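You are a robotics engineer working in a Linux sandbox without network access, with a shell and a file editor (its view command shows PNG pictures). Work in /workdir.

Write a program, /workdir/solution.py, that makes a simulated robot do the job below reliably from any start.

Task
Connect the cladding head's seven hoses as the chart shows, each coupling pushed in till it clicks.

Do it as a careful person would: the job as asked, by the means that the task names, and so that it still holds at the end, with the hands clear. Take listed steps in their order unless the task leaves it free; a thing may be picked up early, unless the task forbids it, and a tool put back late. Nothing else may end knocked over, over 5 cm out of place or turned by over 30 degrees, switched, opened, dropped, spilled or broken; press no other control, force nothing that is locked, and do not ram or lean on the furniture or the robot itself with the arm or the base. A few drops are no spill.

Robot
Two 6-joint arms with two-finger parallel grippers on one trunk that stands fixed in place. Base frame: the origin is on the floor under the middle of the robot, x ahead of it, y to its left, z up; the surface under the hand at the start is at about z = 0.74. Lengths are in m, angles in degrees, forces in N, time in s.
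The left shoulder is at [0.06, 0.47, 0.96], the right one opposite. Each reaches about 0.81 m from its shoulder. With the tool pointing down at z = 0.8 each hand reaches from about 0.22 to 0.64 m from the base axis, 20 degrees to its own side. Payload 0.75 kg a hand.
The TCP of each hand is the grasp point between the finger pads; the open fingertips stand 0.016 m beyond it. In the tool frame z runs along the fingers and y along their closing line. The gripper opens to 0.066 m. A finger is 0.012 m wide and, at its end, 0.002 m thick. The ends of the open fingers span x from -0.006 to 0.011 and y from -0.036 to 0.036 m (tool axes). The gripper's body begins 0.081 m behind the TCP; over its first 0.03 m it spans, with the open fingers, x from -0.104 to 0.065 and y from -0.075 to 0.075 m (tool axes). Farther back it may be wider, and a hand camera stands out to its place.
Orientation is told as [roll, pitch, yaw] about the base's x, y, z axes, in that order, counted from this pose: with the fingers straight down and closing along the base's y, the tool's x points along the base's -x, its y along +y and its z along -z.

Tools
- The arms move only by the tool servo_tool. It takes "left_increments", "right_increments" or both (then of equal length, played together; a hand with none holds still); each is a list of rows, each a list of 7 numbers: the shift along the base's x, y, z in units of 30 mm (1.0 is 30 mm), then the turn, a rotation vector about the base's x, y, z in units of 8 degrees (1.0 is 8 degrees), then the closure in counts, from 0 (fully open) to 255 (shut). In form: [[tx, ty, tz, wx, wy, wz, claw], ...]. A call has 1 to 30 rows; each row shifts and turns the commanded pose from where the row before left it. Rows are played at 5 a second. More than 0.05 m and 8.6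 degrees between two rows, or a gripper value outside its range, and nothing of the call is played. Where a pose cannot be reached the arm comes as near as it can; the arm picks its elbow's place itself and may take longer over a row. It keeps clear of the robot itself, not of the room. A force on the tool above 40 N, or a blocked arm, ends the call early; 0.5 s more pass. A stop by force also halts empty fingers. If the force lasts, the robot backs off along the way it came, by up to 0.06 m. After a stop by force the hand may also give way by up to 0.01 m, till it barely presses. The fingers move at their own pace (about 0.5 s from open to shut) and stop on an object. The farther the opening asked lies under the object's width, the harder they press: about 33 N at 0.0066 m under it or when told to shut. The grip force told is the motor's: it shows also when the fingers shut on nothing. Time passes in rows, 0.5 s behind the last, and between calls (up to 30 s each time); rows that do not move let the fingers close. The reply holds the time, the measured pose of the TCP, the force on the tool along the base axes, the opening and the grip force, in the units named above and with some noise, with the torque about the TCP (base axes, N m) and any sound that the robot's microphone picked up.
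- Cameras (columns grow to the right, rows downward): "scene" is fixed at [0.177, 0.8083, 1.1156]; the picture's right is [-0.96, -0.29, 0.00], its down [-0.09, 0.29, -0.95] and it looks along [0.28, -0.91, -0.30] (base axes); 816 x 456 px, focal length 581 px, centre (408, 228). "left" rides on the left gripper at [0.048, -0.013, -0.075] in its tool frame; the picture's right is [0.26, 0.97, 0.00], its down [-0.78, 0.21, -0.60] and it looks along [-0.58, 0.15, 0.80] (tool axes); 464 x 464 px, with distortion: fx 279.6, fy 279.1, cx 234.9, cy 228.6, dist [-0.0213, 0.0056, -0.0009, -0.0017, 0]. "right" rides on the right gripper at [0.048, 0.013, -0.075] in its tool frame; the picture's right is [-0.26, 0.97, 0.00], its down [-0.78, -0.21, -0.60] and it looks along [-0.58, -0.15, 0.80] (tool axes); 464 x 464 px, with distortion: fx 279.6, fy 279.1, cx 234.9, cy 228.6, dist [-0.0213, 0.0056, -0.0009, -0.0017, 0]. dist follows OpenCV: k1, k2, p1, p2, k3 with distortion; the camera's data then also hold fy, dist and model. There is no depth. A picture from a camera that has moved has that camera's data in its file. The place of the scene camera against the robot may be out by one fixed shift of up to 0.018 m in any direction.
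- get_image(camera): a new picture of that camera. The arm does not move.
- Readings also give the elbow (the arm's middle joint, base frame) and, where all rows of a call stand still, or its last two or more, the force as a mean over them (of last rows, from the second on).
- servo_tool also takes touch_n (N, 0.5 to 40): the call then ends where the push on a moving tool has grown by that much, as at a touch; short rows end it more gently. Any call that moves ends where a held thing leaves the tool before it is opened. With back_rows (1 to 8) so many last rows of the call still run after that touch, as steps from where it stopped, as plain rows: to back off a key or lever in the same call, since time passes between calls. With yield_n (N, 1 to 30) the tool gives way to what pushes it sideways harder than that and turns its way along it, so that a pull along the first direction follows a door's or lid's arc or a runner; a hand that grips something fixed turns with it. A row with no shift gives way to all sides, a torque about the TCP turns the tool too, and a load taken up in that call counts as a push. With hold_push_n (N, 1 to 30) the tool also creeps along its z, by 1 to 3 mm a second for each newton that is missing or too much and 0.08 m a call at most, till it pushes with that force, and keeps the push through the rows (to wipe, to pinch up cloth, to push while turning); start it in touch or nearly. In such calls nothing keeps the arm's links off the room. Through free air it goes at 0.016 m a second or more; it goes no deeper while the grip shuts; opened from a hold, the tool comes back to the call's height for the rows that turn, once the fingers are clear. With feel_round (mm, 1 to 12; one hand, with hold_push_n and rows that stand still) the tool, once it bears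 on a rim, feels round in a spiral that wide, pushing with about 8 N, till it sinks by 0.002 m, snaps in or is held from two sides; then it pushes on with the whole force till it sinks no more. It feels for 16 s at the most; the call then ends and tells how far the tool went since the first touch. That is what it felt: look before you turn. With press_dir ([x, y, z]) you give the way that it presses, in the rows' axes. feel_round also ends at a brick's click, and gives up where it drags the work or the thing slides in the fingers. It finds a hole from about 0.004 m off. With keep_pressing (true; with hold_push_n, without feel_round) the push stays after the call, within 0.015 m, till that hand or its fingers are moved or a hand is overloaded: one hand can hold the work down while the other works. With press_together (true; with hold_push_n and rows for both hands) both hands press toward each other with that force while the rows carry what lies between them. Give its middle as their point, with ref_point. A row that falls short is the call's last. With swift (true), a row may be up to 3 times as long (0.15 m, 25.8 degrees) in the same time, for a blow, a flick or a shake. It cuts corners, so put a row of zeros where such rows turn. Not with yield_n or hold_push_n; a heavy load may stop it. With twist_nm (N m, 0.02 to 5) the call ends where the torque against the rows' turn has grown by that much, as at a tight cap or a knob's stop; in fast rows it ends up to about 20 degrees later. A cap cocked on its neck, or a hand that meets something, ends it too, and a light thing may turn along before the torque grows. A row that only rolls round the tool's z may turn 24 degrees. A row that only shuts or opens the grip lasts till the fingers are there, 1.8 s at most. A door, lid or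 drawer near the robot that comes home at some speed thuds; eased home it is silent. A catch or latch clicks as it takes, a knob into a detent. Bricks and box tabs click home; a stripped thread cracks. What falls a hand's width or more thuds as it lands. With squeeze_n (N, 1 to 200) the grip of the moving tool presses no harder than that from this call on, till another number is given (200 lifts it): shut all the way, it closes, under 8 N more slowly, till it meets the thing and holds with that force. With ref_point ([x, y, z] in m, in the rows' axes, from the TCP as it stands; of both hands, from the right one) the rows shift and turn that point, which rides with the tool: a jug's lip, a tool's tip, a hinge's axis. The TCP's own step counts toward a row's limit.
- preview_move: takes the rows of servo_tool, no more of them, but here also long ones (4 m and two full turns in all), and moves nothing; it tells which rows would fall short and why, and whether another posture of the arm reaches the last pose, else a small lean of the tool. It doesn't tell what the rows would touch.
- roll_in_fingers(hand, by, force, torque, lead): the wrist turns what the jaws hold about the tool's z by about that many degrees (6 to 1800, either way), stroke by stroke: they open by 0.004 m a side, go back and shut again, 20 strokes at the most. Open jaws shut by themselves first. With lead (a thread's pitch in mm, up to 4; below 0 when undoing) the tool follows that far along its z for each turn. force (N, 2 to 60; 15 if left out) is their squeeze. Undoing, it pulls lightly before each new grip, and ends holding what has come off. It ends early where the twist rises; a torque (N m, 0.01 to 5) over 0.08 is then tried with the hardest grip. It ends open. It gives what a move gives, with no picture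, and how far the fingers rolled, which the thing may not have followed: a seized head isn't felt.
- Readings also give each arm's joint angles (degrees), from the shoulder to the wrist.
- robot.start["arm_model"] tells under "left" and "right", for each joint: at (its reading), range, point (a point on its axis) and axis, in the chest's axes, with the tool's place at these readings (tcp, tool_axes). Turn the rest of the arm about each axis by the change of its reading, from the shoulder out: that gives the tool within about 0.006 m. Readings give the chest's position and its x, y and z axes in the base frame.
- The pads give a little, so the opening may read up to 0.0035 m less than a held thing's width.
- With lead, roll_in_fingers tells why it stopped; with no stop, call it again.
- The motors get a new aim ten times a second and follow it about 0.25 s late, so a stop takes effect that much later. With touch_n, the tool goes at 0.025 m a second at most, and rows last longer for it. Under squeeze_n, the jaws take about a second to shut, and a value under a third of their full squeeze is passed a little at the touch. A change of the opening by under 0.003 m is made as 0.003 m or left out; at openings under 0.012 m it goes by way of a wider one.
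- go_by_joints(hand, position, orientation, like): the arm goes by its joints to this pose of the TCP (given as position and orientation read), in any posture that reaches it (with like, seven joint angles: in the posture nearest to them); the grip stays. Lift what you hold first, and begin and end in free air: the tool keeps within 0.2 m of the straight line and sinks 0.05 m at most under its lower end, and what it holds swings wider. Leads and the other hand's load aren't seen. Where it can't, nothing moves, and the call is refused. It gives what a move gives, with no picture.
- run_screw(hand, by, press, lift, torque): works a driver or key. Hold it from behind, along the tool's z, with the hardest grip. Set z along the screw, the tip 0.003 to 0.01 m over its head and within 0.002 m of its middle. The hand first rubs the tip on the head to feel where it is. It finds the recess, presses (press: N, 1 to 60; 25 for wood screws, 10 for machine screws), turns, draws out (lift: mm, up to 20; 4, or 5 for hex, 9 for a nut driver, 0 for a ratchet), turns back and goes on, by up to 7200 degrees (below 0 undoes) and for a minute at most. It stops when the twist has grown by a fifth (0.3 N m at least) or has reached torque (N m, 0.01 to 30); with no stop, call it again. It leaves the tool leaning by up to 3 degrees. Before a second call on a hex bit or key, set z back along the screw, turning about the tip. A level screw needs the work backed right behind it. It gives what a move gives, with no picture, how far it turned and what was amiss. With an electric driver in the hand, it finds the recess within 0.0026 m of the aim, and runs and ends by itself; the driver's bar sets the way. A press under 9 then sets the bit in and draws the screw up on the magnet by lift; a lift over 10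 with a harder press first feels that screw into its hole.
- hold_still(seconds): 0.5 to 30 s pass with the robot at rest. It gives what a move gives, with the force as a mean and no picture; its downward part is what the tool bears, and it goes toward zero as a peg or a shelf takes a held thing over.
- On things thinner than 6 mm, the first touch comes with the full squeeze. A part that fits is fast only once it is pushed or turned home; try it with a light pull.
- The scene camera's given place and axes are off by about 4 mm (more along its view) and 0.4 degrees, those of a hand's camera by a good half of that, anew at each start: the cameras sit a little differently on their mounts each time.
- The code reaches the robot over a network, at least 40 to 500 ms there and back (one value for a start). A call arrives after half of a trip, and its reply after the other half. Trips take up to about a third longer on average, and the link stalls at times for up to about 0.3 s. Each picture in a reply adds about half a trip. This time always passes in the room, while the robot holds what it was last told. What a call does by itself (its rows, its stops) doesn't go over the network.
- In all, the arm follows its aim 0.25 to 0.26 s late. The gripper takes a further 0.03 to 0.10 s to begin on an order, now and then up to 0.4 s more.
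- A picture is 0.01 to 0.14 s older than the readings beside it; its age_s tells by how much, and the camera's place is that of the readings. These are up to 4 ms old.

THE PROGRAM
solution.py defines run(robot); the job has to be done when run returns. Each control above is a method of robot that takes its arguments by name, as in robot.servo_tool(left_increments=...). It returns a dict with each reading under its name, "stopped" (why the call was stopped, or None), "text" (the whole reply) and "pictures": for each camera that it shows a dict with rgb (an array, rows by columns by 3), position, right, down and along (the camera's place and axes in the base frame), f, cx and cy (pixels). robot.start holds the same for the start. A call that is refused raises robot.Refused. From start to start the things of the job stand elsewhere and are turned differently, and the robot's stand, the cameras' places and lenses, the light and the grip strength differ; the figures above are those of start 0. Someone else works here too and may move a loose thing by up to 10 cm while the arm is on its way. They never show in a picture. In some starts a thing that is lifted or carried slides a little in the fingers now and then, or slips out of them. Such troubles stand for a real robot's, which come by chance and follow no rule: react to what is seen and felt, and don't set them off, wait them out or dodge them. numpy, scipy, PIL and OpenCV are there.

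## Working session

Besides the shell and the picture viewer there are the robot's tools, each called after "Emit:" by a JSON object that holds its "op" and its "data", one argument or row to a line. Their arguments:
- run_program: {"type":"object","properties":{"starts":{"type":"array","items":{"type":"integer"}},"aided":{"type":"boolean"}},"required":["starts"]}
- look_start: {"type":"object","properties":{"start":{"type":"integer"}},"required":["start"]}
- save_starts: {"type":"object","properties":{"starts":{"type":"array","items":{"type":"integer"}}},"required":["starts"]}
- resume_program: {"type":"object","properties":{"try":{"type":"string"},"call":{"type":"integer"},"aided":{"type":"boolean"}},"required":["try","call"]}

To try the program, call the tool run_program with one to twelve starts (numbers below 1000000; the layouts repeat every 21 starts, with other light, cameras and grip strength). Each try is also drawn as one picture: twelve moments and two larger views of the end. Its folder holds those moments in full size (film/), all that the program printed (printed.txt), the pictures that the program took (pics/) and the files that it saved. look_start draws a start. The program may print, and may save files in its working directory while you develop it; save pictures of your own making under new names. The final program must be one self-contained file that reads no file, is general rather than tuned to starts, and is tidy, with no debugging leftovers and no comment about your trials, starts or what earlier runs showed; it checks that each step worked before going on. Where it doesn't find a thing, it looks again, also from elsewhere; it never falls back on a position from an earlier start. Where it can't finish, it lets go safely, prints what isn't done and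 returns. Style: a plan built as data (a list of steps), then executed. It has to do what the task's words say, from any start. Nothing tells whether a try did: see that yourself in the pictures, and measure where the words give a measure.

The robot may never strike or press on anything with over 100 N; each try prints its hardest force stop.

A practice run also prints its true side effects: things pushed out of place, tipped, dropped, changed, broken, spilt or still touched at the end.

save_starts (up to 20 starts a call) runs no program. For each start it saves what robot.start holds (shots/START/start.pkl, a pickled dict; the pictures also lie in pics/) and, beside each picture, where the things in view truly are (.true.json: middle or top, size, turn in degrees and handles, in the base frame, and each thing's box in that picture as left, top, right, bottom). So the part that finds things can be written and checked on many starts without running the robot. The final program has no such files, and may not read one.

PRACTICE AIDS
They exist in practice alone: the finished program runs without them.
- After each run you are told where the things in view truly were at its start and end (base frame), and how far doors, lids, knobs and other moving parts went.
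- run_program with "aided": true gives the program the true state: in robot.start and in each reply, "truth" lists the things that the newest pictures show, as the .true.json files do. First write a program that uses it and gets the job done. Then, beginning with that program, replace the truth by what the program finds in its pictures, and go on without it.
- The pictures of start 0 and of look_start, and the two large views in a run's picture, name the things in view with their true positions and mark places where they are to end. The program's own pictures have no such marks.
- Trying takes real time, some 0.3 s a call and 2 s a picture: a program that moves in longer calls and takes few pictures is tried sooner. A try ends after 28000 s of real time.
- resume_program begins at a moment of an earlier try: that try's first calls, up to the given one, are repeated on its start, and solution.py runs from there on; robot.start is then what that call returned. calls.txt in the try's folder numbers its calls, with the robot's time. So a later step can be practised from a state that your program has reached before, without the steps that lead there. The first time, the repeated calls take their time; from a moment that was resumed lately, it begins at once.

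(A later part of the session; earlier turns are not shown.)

View /workdir/tmp/a.png

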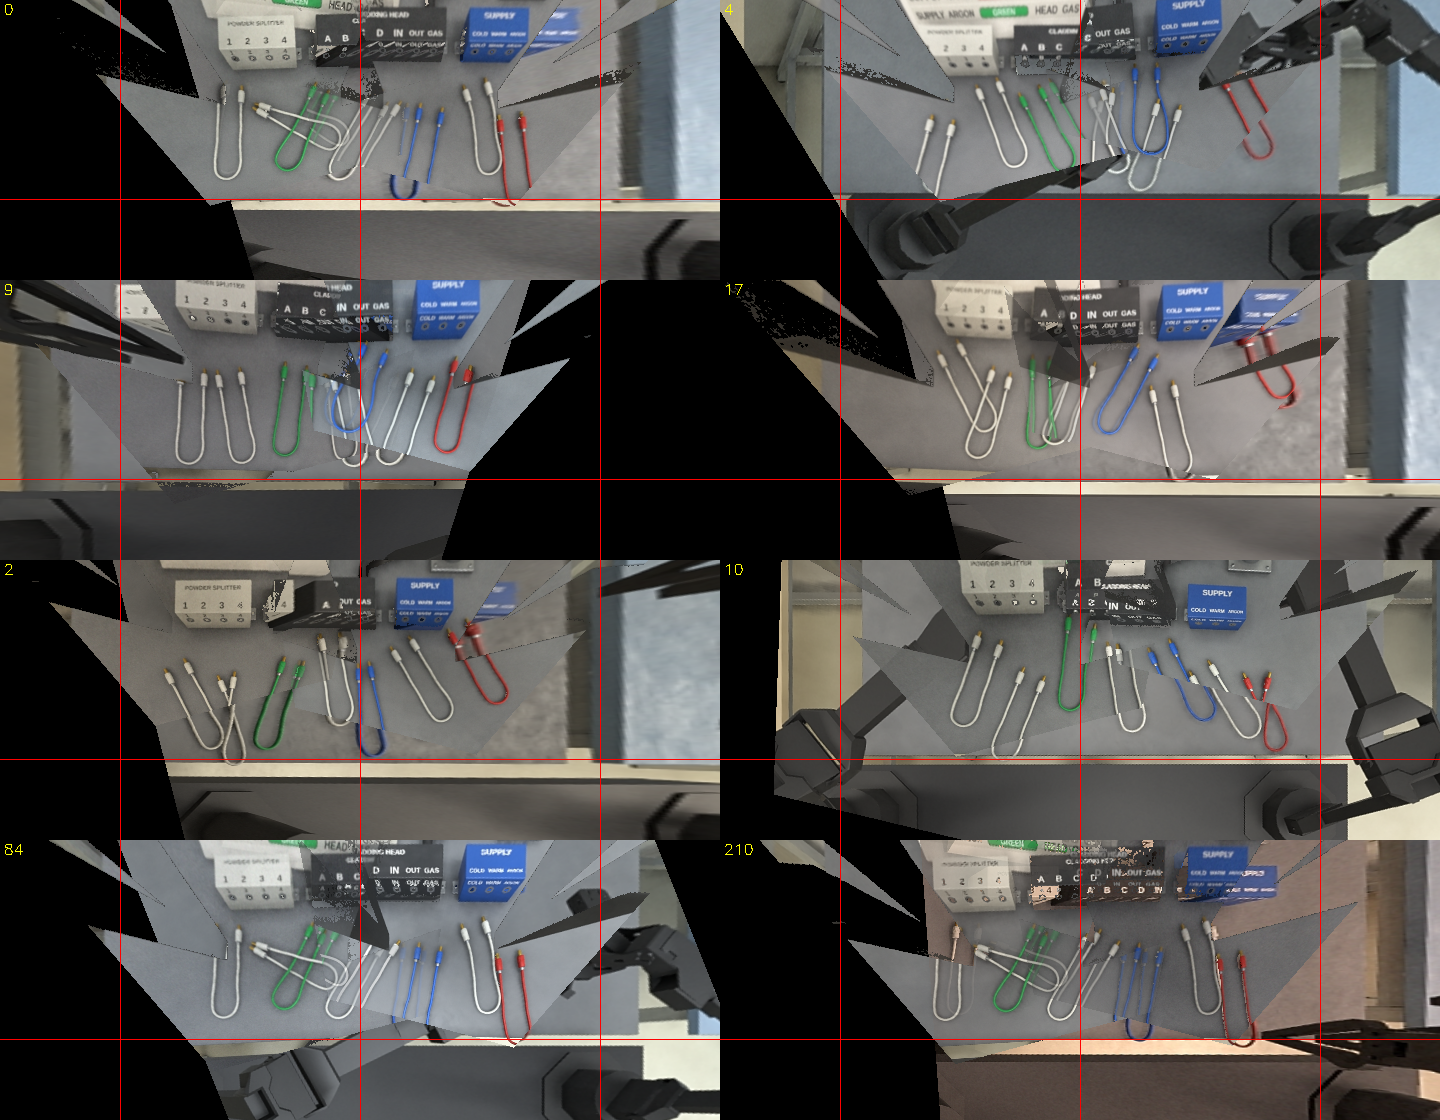

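```bash
cd /workdir && ls -la . parts && cat build.py && cat parts/p00_head.py parts/p10_model.py
```

```text
.:
total 228
drwxr-xr-x  9 agent agent  4096 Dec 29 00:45 .
drwxr-xr-x 22 root  root   4096 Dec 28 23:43 ..
drwxr-xr-x  2 agent agent  4096 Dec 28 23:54 __pycache__
-rw-r--r--  1 agent agent   465 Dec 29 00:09 build.py
-rw-r--r--  1 agent agent   891 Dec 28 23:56 c1.py
-rw-r--r--  1 agent agent  4337 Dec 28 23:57 c2.py
-rw-r--r--  1 agent agent  1876 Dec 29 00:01 c3.py
-rw-r--r--  1 agent agent   979 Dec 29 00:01 c4.py
-rw-r--r--  1 agent agent  2176 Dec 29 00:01 c5.py
-rw-r--r--  1 agent agent  1473 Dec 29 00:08 c6.py
-rw-r--r--  1 agent agent  1778 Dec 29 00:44 devhook.py
-rw-r--r--  1 agent agent  2130 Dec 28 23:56 devlib.py
-rw-r--r--  1 agent agent  2398 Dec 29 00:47 dv.py
-rw-r--r--  1 agent agent  2418 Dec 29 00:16 exp1.py
-rw-r--r--  1 agent agent   489 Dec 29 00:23 exp2.py
-rw-r--r--  1 agent agent  1132 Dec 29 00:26 exp3.py
-rw-r--r--  1 agent agent  1345 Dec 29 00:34 exp4.py
-rw-r--r--  1 agent agent   618 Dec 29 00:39 exp5.py
-rw-r--r--  1 agent agent  1853 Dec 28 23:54 exp_base.py
-rw-r--r--  1 agent agent  2854 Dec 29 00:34 explib.py
-rw-r--r--  1 agent agent  1602 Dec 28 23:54 kin.py
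-rw-r--r--  1 agent agent   606 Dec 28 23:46 mont.py
drwxr-xr-x  2 agent agent  4096 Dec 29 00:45 parts
drwxr-xr-x  2 agent agent  4096 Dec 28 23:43 pics
drwxr-xr-x 16 agent agent  4096 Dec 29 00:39 runs
drwxr-xr-x 38 agent agent  4096 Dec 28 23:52 shots
-rw-r--r--  1 agent agent 40885 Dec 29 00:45 sol.py
-rw-r--r--  1 agent agent 32467 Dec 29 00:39 solution.py
drwxr-xr-x  3 agent agent  4096 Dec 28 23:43 start0
-rw-r--r--  1 agent agent  1394 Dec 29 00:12 t_blk.py
-rw-r--r--  1 agent agent  1405 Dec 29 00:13 t_blk2.py
-rw-r--r--  1 agent agent  1901 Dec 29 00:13 t_blk3.py
-rw-r--r--  1 agent agent   541 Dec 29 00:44 t_c.py
-rw-r--r--  1 agent agent  1798 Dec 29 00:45 t_c2.py
-rw-r--r--  1 agent agent  1314 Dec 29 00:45 t_c3.py
-rw-r--r--  1 agent agent  1200 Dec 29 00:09 t_cal.py
-rw-r--r--  1 agent agent  1281 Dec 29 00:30 t_k.py
-rw-r--r--  1 agent agent  1382 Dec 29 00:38 t_k2.py
drwxr-xr-x  2 agent agent  4096 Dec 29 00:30 tmp

parts:
total 68
drwxr-xr-x 2 agent agent 4096 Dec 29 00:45 .
drwxr-xr-x 9 agent agent 4096 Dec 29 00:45 ..
-rw-r--r-- 1 agent agent 3232 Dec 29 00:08 ink.b64
-rw-r--r-- 1 agent agent 4187 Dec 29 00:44 p00_head.py
-rw-r--r-- 1 agent agent 5068 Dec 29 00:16 p10_model.py
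-rw-r--r-- 1 agent agent 5993 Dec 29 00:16 p20_chart.py
-rw-r--r-- 1 agent agent 5441 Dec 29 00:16 p30_ports.py
-rw-r--r-- 1 agent agent 9011 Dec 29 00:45 p40_couplings.py
-rw-r--r-- 1 agent agent 4097 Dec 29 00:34 p50_hand.py
-rw-r--r-- 1 agent agent 3833 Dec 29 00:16 p60_cell.py
import glob,textwrap,sys
def source(extra=''):
    s=''.join(open(f).read() for f in sorted(glob.glob('/workdir/parts/p*.py')))
    s=s.replace('@@INK@@','\n'.join(textwrap.wrap(open('/workdir/parts/ink.b64').read(),100)))
    return s.rstrip()+'\n'+extra
if __name__=='__main__':
    open('/workdir/sol.py','w').write(source())
    if len(sys.argv)>1: open('/workdir/solution.py','w').write(source('' if sys.argv[1]=='final' else '\n\n'+open(sys.argv[1]).read()))
"""Connects the cladding head's seven hoses as the chart shows."""
import base64
import itertools
import zlib
from dataclasses import dataclass, field

import cv2
import numpy as np
from scipy import ndimage
from scipy.optimize import least_squares, linear_sum_assignment
from scipy.spatial.transform import Rotation

TABLE_Z = 0.74
HANDS = ("left", "right")
SIDE = {"left": 1.0, "right": -1.0}
UP = np.array([0.0, 0.0, 1.0])
TOOL_DOWN = np.diag([-1.0, 1.0, -1.0])


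class Trouble(Exception):
    """A step did not work."""


# ---------------------------------------------------------------- geometry

def unit(v):
    v = np.asarray(v, float)
    return v / np.maximum(np.linalg.norm(v, axis=-1, keepdims=True), 1e-12)


def turn(v):
    """The rotation matrix of a rotation vector."""
    return cv2.Rodrigues(np.asarray(v, float))[0]


def turn_of(R):
    """The rotation vector of a rotation matrix."""
    return Rotation.from_matrix(R).as_rotvec()


def heading(yaw):
    return np.array([np.cos(yaw), np.sin(yaw), 0.0])


def yaw_of(v):
    return float(np.arctan2(v[1], v[0]))


def wrap(angle):
    return (angle + np.pi) % (2 * np.pi) - np.pi


def hand_axes(yaw, pitch, roll=0.0):
    """Tool axes with the fingers leaning ahead by pitch and rolled about the heading."""
    return turn(UP * yaw) @ turn([roll, 0, 0]) @ turn([0, -pitch, 0]) @ TOOL_DOWN


def sample(image, uv, outside=0.0):
    """Bilinear look-up of an image at pixel places of any shape."""
    flat = np.nan_to_num(uv.reshape(-1, 2), nan=-9.0).astype(np.float32)
    width = 1024
    flat = np.vstack([flat, np.zeros((-len(flat) % width, 2), np.float32)])
    values = cv2.remap(image, flat.reshape(-1, width, 2), None, cv2.INTER_LINEAR,
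                       borderValue=(outside,) * 4)
    values = values.reshape((-1,) + image.shape[2:])[:uv.size // 2]
    return values.reshape(uv.shape[:-1] + image.shape[2:])


def peak(score):
    """Column, row and height of the highest point of a score map, between pixels."""
    _, best, _, (x, y) = cv2.minMaxLoc(score)
    if not (0 < x < score.shape[1] - 1 and 0 < y < score.shape[0] - 1):
        return x, y, -1.0

    def vertex(a, b):
        return 0.5 * (a - b) / min(a - 2 * best + b, -1e-9)
    return (x + vertex(score[y, x - 1], score[y, x + 1]),
            y + vertex(score[y - 1, x], score[y + 1, x]), best)


def camera_pose(picture):
    axes = np.array([picture["right"], picture["down"], picture["along"]], float).T
    return np.array(picture["position"], float), Rotation.from_matrix(axes).as_matrix()


class View:
    """A hand camera's picture with its lens and its place in the base frame."""

    def __init__(self, picture, hand, joints):
        self.hand, self.joints = hand, joints
        self.rgb = np.ascontiguousarray(picture["rgb"])
        self.grey = cv2.cvtColor(self.rgb, cv2.COLOR_RGB2GRAY).astype(np.float32)
        self.told = self.p, self.R = camera_pose(picture)
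        self.K = np.array([[picture["f"], 0, picture["cx"]],
                           [0, picture.get("fy", picture["f"]), picture["cy"]], [0, 0, 1.0]])
        self.dist = np.array(picture.get("dist", [0.0] * 5), float)
        self.free = np.ones(self.grey.shape, np.float32)
        self.paints = None

    def project(self, points, pose=None):
        p, R = pose or (self.p, self.R)
        c = (np.asarray(points, float) - p) @ R
        depth = np.maximum(c[..., 2], 1e-4)
        x, y = np.clip(c[..., 0] / depth, -2, 2), np.clip(c[..., 1] / depth, -2, 2)
        k1, k2, p1, p2, k3 = self.dist
        r = x * x + y * y
        gain = 1 + r * (k1 + r * (k2 + r * k3))
        u = x * gain + 2 * p1 * x * y + p2 * (r + 2 * x * x)
        v = y * gain + p1 * (r + 2 * y * y) + 2 * p2 * x * y
        return np.stack([self.K[0, 0] * u + self.K[0, 2], self.K[1, 1] * v + self.K[1, 2]], -1)

    def rays(self, uv):
        flat = cv2.undistortPoints(np.asarray(uv, float).reshape(-1, 1, 2), self.K, self.dist)
        return unit(np.c_[flat.reshape(-1, 2), np.ones(len(flat))]) @ self.R.T

    def at_height(self, uv, z):
        rays = self.rays(uv)
        return self.p + rays * ((z - self.p[2]) / np.minimum(rays[:, 2], -1e-3))[:, None]


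# ---------------------------------------------------------------- the arm's model

JOINTS = [0, 1, 3, 4, 5, 6]
# Joint offsets, the camera's shift and turn on its mount, and the joints' give per N m.
ERROR_MEAN = np.r_[np.zeros(12), np.radians([0.0, 0.04, 0.28, 0.12])]
ERROR_SPREAD = np.r_[np.radians([0.8, 0.5, 0.5, 2.0, 2.0, 2.5]), [0.0025] * 3,
                     np.radians([0.3] * 3), np.radians([0.02, 0.04, 0.1, 0.1])]


class ArmModel:
    """Kinematics of one arm, and how its true poses differ from those that are read."""

    def __init__(self, start, hand):
        model, chest = start["arm_model"][hand], np.array(start["chest position"])
        self.q0 = np.radians(model["at"])[JOINTS]
        self.points = np.array(model["point"])[JOINTS] + chest
        self.axes = unit(np.array(model["axis"])[JOINTS])
        self.limits = np.radians(model["range"])[JOINTS]
        self.p0 = np.array(model["tcp"]) + chest
        self.R0 = Rotation.from_matrix(np.array(model["tool_axes"]).T).as_matrix()
        p, R = camera_pose(start["pictures"][hand])
        self.mount = self.R0.T @ (p - self.p0), self.R0.T @ R
        self.errors = ERROR_MEAN.copy()

    def chain(self, q):
        """The tool's pose, and a point on each joint's axis with that axis."""
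        R, t = np.eye(3), np.zeros(3)
        points, axes = np.empty((6, 3)), np.empty((6, 3))
        for i in range(6):
            points[i], axes[i] = R @ self.points[i] + t, R @ self.axes[i]
            R = R @ turn(self.axes[i] * (q[i] - self.q0[i]))
            t = points[i] - R @ self.points[i]
        return R @ self.p0 + t, R @ self.R0, points, axes

    def solve(self, p, R, q):
        """Joint angles near q for a pose, or None."""
        for _ in range(40):
            at, axes_now, points, axes = self.chain(q)
            miss = np.r_[p - at, 0.2 * cv2.Rodrigues(R @ axes_now.T)[0].ravel()]
            if np.linalg.norm(miss) < 5e-5:
                return q
            J = np.vstack([np.cross(axes, at - points).T, 0.2 * axes.T])
            step = J.T @ np.linalg.solve(J @ J.T + 2e-6 * np.eye(6), miss)
            step *= min(1.0, 0.4 / np.abs(step).max())
            q = np.clip(q + step, self.limits[:, 0], self.limits[:, 1])
        return None

    def seed(self, p, R):
        """Joint angles with the elbow up and the wrist bent forward that come near a pose, or None."""
        shoulder, elbow, wrist = self.points[[1, 2, 4]]
        upper, fore = np.linalg.norm(elbow - shoulder), np.linalg.norm(wrist - elbow)

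        def angles(span):
            length = np.linalg.norm(span)
            lift = np.arccos(np.clip((upper ** 2 + length ** 2 - fore ** 2) / (2 * upper * length), -1, 1))
            bend = np.arccos(np.clip((length ** 2 - upper ** 2 - fore ** 2) / (2 * upper * fore), -1, 1))
            return np.array([yaw_of(span) * self.axes[0, 2], -lift - np.arcsin(span[2] / length), bend])
        span = p + R @ self.R0.T @ (wrist - self.p0) - shoulder
        if not 0.12 < np.linalg.norm(span) < upper + fore:
            return None
        q = np.r_[self.q0[:3] + angles(span) - angles(wrist - shoulder), 0.0, 0.0, 0.0]
        q[0] = wrap(q[0])
        _, straight, _, axes = self.chain(q)
        forearm, bending = unit(axes[3]), np.cross(axes[4], straight[:, 2])
        aside = R[:, 2] - forearm * (R[:, 2] @ forearm)
        q[3] = np.arctan2(np.cross(bending, aside) @ forearm, bending @ aside)
        q[4] = np.arccos(np.clip(R[:, 2] @ straight[:, 2], -1, 1))
        _, bent, _, axes = self.chain(q)
        q[5] = turn_of(R @ bent.T) @ axes[5]
        return q

    def weight_torques(self, q):
        _, R, points, axes = self.chain(q)
        links = [(1, 0.8, (points[1] + points[2]) / 2), (2, 0.8, (points[2] + points[4]) / 2),
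                 (5, 1.0, points[4] + 0.09 * R[:, 2] - 0.015 * R[:, 0])]
        torques = np.zeros(6)
        for last, mass, centre in links:
            levers = np.cross(centre - points, -9.8 * mass * UP)
            torques[:last + 1] += (axes * levers).sum(1)[:last + 1]
        return torques

    def offsets(self, torques, errors):
        return errors[:6] + np.r_[0, errors[12:], 0] * torques

    def true_tool(self, q, p, R):
        """Where the tool is when its joints read q and its pose reads p, R."""
        p_read, R_read = self.chain(q)[:2]
        p_true, R_true = self.chain(q + self.offsets(self.weight_torques(q), self.errors))[:2]
        return p_true + p - p_read, R_true @ R_read.T @ R

    def told_tool(self, view):
        """The tool's pose as read when a picture was taken."""
        R = view.told[1] @ self.mount[1].T
        return view.told[0] - R @ self.mount[0], R

    def camera_on(self, p, R, errors):
        return p + R @ (self.mount[0] + errors[6:9]), R @ turn(errors[9:12]) @ self.mount[1]

    def place(self, view):
        """Gives a view the true poses of its tool and its camera."""
        view.tool = self.true_tool(view.joints, *self.told_tool(view))
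        view.p, view.R = self.camera_on(*view.tool, self.errors)
        return view
```

```bash
cd /workdir && cat parts/p20_chart.py parts/p30_ports.py
```

```text
# ---------------------------------------------------------------- the chart

# The chart's print at one pixel a millimetre. It is the landmark by which the arms are gauged.
CHART_INK = """
@@INK@@
"""
CHART = 1 - np.unpackbits(np.frombuffer(zlib.decompress(base64.b64decode(CHART_INK)), np.uint8)
                          ).reshape(240, 420).astype(np.float32)
CHART_TILT = np.radians(30)
CHART_TOP_Z = 1.005
CHART_LETTERS = "BDAC"  # as they stand in CHART, from the top


def letter_cell(row):
    return slice(63 + 30 * row, 85 + 30 * row), slice(362, 388)


def chart_frame(place):
    """Top left corner and axes (right, down, into the sheet) of a chart at x, y, yaw."""
    right = heading(place[2] - np.pi / 2)
    down = -heading(place[2]) * np.sin(CHART_TILT) - UP * np.cos(CHART_TILT)
    return np.array([place[0], place[1], CHART_TOP_Z]), np.c_[right, down, np.cross(right, down)]


def on_sheet(pixels):
    pixels = np.asarray(pixels, float)
    return np.concatenate([(pixels + 0.5) / 1000, np.zeros(pixels.shape[:-1] + (1,))], -1)


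def flat_chart(view, pose):
    """The chart as a camera sees it from a pose in the chart's own frame, laid flat."""
    grid = np.stack(np.meshgrid(np.arange(420), np.arange(240)), -1)
    uv = view.project(on_sheet(grid), pose)
    paper = cv2.morphologyEx(view.grey, cv2.MORPH_CLOSE, np.ones((11, 11)))
    seen = cv2.erode(paper, np.ones((3, 3))) > 0.5 * np.percentile(view.grey, 90)
    return sample(view.grey, uv), sample(seen.astype(np.float32), uv) > 0.99


class ChartFinder:
    """Tells from where a picture shows the chart."""

    def __init__(self):
        self.sift = cv2.SIFT_create()
        self.soft = cv2.GaussianBlur(CHART, (0, 0), 0.9)
        self.keys, self.descriptors = self.sift.detectAndCompute((60 + 160 * self.soft).astype(np.uint8), None)
        corners = cv2.goodFeaturesToTrack(self.soft, 130, 0.1, 16, blockSize=11).reshape(-1, 2)
        self.patches = [(x, y) for x, y in corners.astype(int) if 16 <= x < 404 and 16 <= y < 224]

    def rough_pose(self, view):
        """Matches the print with the picture, laid flat on a plane that leans like the chart."""
        corner, axes = chart_frame([0.82, 0.65, 0.0])
        corner = corner - 0.15 * axes[:, 1]
        grid = np.stack(np.meshgrid(np.arange(1000), np.arange(520)), -1)
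        uv = view.project(corner + on_sheet(grid) @ axes.T, view.told)
        flat = sample(view.grey, uv) * 220 / np.percentile(view.grey, 90)
        keys, descriptors = self.sift.detectAndCompute(np.clip(flat, 0, 255).astype(np.uint8), None)
        if len(keys) < 12:
            return None
        pairs = [m for near in cv2.BFMatcher().knnMatch(descriptors, self.descriptors, k=4) for m in near
                 if m.distance < min(330, 1.25 * near[0].distance)
                 and abs(wrap(np.radians(keys[m.queryIdx].angle - self.keys[m.trainIdx].angle))) < 0.5]
        if len(pairs) < 12:
            return None
        printed = np.array([self.keys[m.trainIdx].pt for m in pairs])
        shown = np.array([keys[m.queryIdx].pt for m in pairs])
        warp, inliers = cv2.findHomography(printed, shown, cv2.USAC_DEFAULT, 3.0, maxIters=20000)
        if warp is None or len(np.unique(printed[inliers.ravel() > 0].round(), axis=0)) < 12:
            return None
        good = inliers.ravel() > 0
        found, r, t = cv2.solvePnP(on_sheet(printed[good]), sample(uv.astype(np.float32), shown[good]),
                                   view.K, view.dist)
        return (-turn(r).T @ t.ravel(), turn(r).T) if found else None

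    def matches(self, view, pose, reach):
        flat, seen = flat_chart(view, pose)
        points, shown = [], []
        for x, y in self.patches:
            window = slice(y - 11 - reach, y + 12 + reach), slice(x - 11 - reach, x + 12 + reach)
            if seen[window].all():
                dx, dy, score = peak(cv2.matchTemplate(
                    flat[window], self.soft[y - 11:y + 12, x - 11:x + 12], cv2.TM_CCOEFF_NORMED))
                if score > 0.72:
                    points.append((x, y))
                    shown.append((x + dx - reach, y + dy - reach))
        if len(points) < 10:
            return None
        return on_sheet(points), view.project(on_sheet(shown), pose)

    def sighting(self, view, pose=None):
        """The camera's pose in the chart's frame with its covariance, or None."""
        pose = pose or self.rough_pose(view)
        for reach in (5, 3, 2):
            found = pose and self.matches(view, pose, reach)
            if not found:
                return None
            points, uv = found

            def moved(x, pose=pose):
                return pose[0] + x[:3], turn(x[3:]) @ pose[1]
            fit = least_squares(lambda x: (view.project(points, moved(x)) - uv).ravel(), np.zeros(6),
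                                loss="cauchy", f_scale=0.3)
            pose = moved(fit.x)
        if np.median(np.abs(fit.fun)) > 0.25:
            return None
        noise = np.linalg.inv(fit.jac.T @ fit.jac / 0.2 ** 2 + np.eye(6))
        return pose, noise + np.diag([0.0003] * 3 + [np.radians(0.05)] * 3) ** 2


def read_letters(sightings):
    """The head's ports that the chart gives for splitter ports 1 to 4, or None."""
    soft = cv2.GaussianBlur(CHART, (0, 0), 0.9)
    scores = np.zeros((4, 4))
    for view, pose, _ in sightings:
        flat, seen = flat_chart(view, pose)
        for row, letter in itertools.product(range(4), repeat=2):
            rows, columns = letter_cell(row)
            cell = slice(rows.start - 2, rows.stop + 2), slice(columns.start - 3, columns.stop + 3)
            if seen[cell].all():
                match = cv2.matchTemplate(flat[cell], soft[letter_cell(letter)], cv2.TM_CCOEFF_NORMED)
                scores[row, letter] = max(scores[row, letter], match.max())
    rows, letters = linear_sum_assignment(-scores)
    if np.sort(scores[rows, letters])[1] < 0.8:
        return None
    return [CHART_LETTERS[i] for i in letters]


# ---------------------------------------------------------------- the row of ports

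PORT_Z = 0.7775
PORT_NAMES = ["1", "2", "3", "4", "A", "B", "C", "D", "IN", "OUT", "GAS", "COLD", "WARM", "ARGON"]
PORT_OFFSETS = np.arange(14) * 0.038 + np.repeat([0.0, 0.054, 0.108], [4, 7, 3])
HOLE = cv2.GaussianBlur((np.hypot(*np.mgrid[-12:13, -12:13]) > 6.8).astype(np.float32), (0, 0), 1.2)
HOLE_PIXEL = 0.0005


def port_places(row):
    """The mouths of the ports in a row whose first one is at x, y and whose bores run along yaw."""
    return np.array([row[0], row[1], PORT_Z]) + PORT_OFFSETS[:, None] * heading(row[2] - np.pi / 2)


def face_grid(centre, yaw, half_width, half_height):
    across, down = np.meshgrid(np.arange(-half_width, half_width + 1), np.arange(-half_height, half_height + 1))
    return centre + HOLE_PIXEL * (across[..., None] * heading(yaw - np.pi / 2) - down[..., None] * UP)


def hole_scores(view, grid):
    """How much each place of a grid on the blocks' front looks like an empty port."""
    uv = view.project(grid)
    seen = cv2.erode((sample(view.free, uv) > 0.99).astype(np.uint8), np.ones(HOLE.shape))[12:-12, 12:-12]
    return cv2.matchTemplate(sample(view.grey, uv), HOLE, cv2.TM_CCOEFF_NORMED) * seen


def find_hole(view, centre, yaw, reach):
    """The pixel of an empty port within reach of where it should be, or None."""
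    n = int(reach / HOLE_PIXEL)
    x, y, score = peak(hole_scores(view, face_grid(centre, yaw, n + 12, n + 12)))
    if score < 0.75:
        return None
    return view.project(centre + HOLE_PIXEL * ((x - n) * heading(yaw - np.pi / 2) - (y - n) * UP))


def find_row(views):
    """The row of ports that most sights of a hole agree with, and how many ports were seen."""
    origins, rays = [], []
    grid = face_grid(np.array([0.55, 0.0, PORT_Z]), 0.0, 1200, 120)
    for view in views:
        scores = hole_scores(view, grid)
        tops = (scores > 0.75) & (scores == cv2.dilate(scores, np.ones((15, 15))))
        for spot in grid[12:-12, 12:-12][tops]:
            if np.linalg.norm(spot - view.p) < 0.4:
                origins.append(view.p)
                rays.append(unit(spot - view.p))
    if len(rays) < 6:
        return None, 0
    origins, rays = np.array(origins), np.array(rays)
    spots = origins + rays * ((PORT_Z - origins[:, 2]) / np.minimum(rays[:, 2], -0.05))[:, None]
    best = (0, 0, None)
    for yaw in np.radians(np.arange(-12, 12.1, 0.5)):
        firsts = (spots[:, None] - PORT_OFFSETS[:, None] * heading(yaw - np.pi / 2)).reshape(-1, 3)
        apart = firsts[:, None] - firsts
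        near = (np.abs(apart @ heading(yaw)) < 0.006) & (np.abs(apart @ heading(yaw + np.pi / 2)) < 0.005)
        per_port = near.reshape(len(firsts), -1, 14).sum(1)
        votes = np.sqrt(per_port).sum(1)
        i = votes.argmax()
        if votes[i] > best[0]:
            best = (votes[i], np.count_nonzero(per_port[i]), np.r_[firsts[near[i]].mean(0)[:2], yaw])
    return best[2], best[1]


def gauge(models, sightings, row=None, holes=()):
    """Fits the arms' errors and the places of the chart and the ports to what was seen.

    sightings holds (view, pose in the chart's frame, covariance), holes (view, port, pixel).
    Returns the chart's place, the row of ports and how badly each sighting and hole fits."""
    views = {id(item[0]): item[0] for item in (*sightings, *holes)}
    readings = {}
    for key, view in views.items():
        model = models[view.hand]
        told, read = model.told_tool(view), model.chain(view.joints)
        readings[key] = model.weight_torques(view.joints), told[0] - read[0], read[1].T @ told[1]
    weights = [np.linalg.inv(np.linalg.cholesky(covariance)) for _, _, covariance in sightings]
    guesses = []
    for view, (p, R), _ in sightings:
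        axes = view.told[1] @ R.T
        guesses.append([*(view.told[0] - axes @ p)[:2], yaw_of(axes[:, 2])])

    def errors_of(x, hand):
        return ERROR_MEAN + ERROR_SPREAD * x[6:].reshape(2, -1)[HANDS.index(hand)]

    def misfits(x):
        cameras = {}
        for key, view in views.items():
            model, errors, (torques, dp, dR) = models[view.hand], errors_of(x, view.hand), readings[key]
            tool = model.chain(view.joints + model.offsets(torques, errors))
            cameras[key] = model.camera_on(tool[0] + dp, tool[1] @ dR, errors)
        (corner, axes), ports = chart_frame(x[:3]), port_places(x[3:6])
        rows = []
        for (view, (p, R), _), weight in zip(sightings, weights):
            at, looks = cameras[id(view)]
            rows.append(weight @ np.r_[(at - corner) @ axes - p, cv2.Rodrigues(axes.T @ looks @ R.T)[0].ravel()])
        return rows + [(view.project(ports[port], cameras[id(view)]) - uv) / 0.6 for view, port, uv in holes]

    first = np.r_[np.median(guesses, 0), np.zeros(3) if row is None else row]
    x = np.r_[first, np.zeros(2 * len(ERROR_MEAN))]
    trust = np.ones(len(sightings) + len(holes))

    def weighted(x):
        return np.concatenate([rows * t for rows, t in zip(misfits(x), trust)] + [x[:6] - first, x[6:]])
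    for _ in range(4):
        x = least_squares(weighted, x, max_nfev=4, x_scale="jac").x
        badness = np.array([np.sqrt(np.mean(rows ** 2)) for rows in misfits(x)])
        trust = 1 / np.sqrt(1 + (badness / max(2.0, 1.5 * np.median(badness))) ** 4)
    for hand in HANDS:
        models[hand].errors = errors_of(x, hand)
    return x[:3], x[3:6], badness
```

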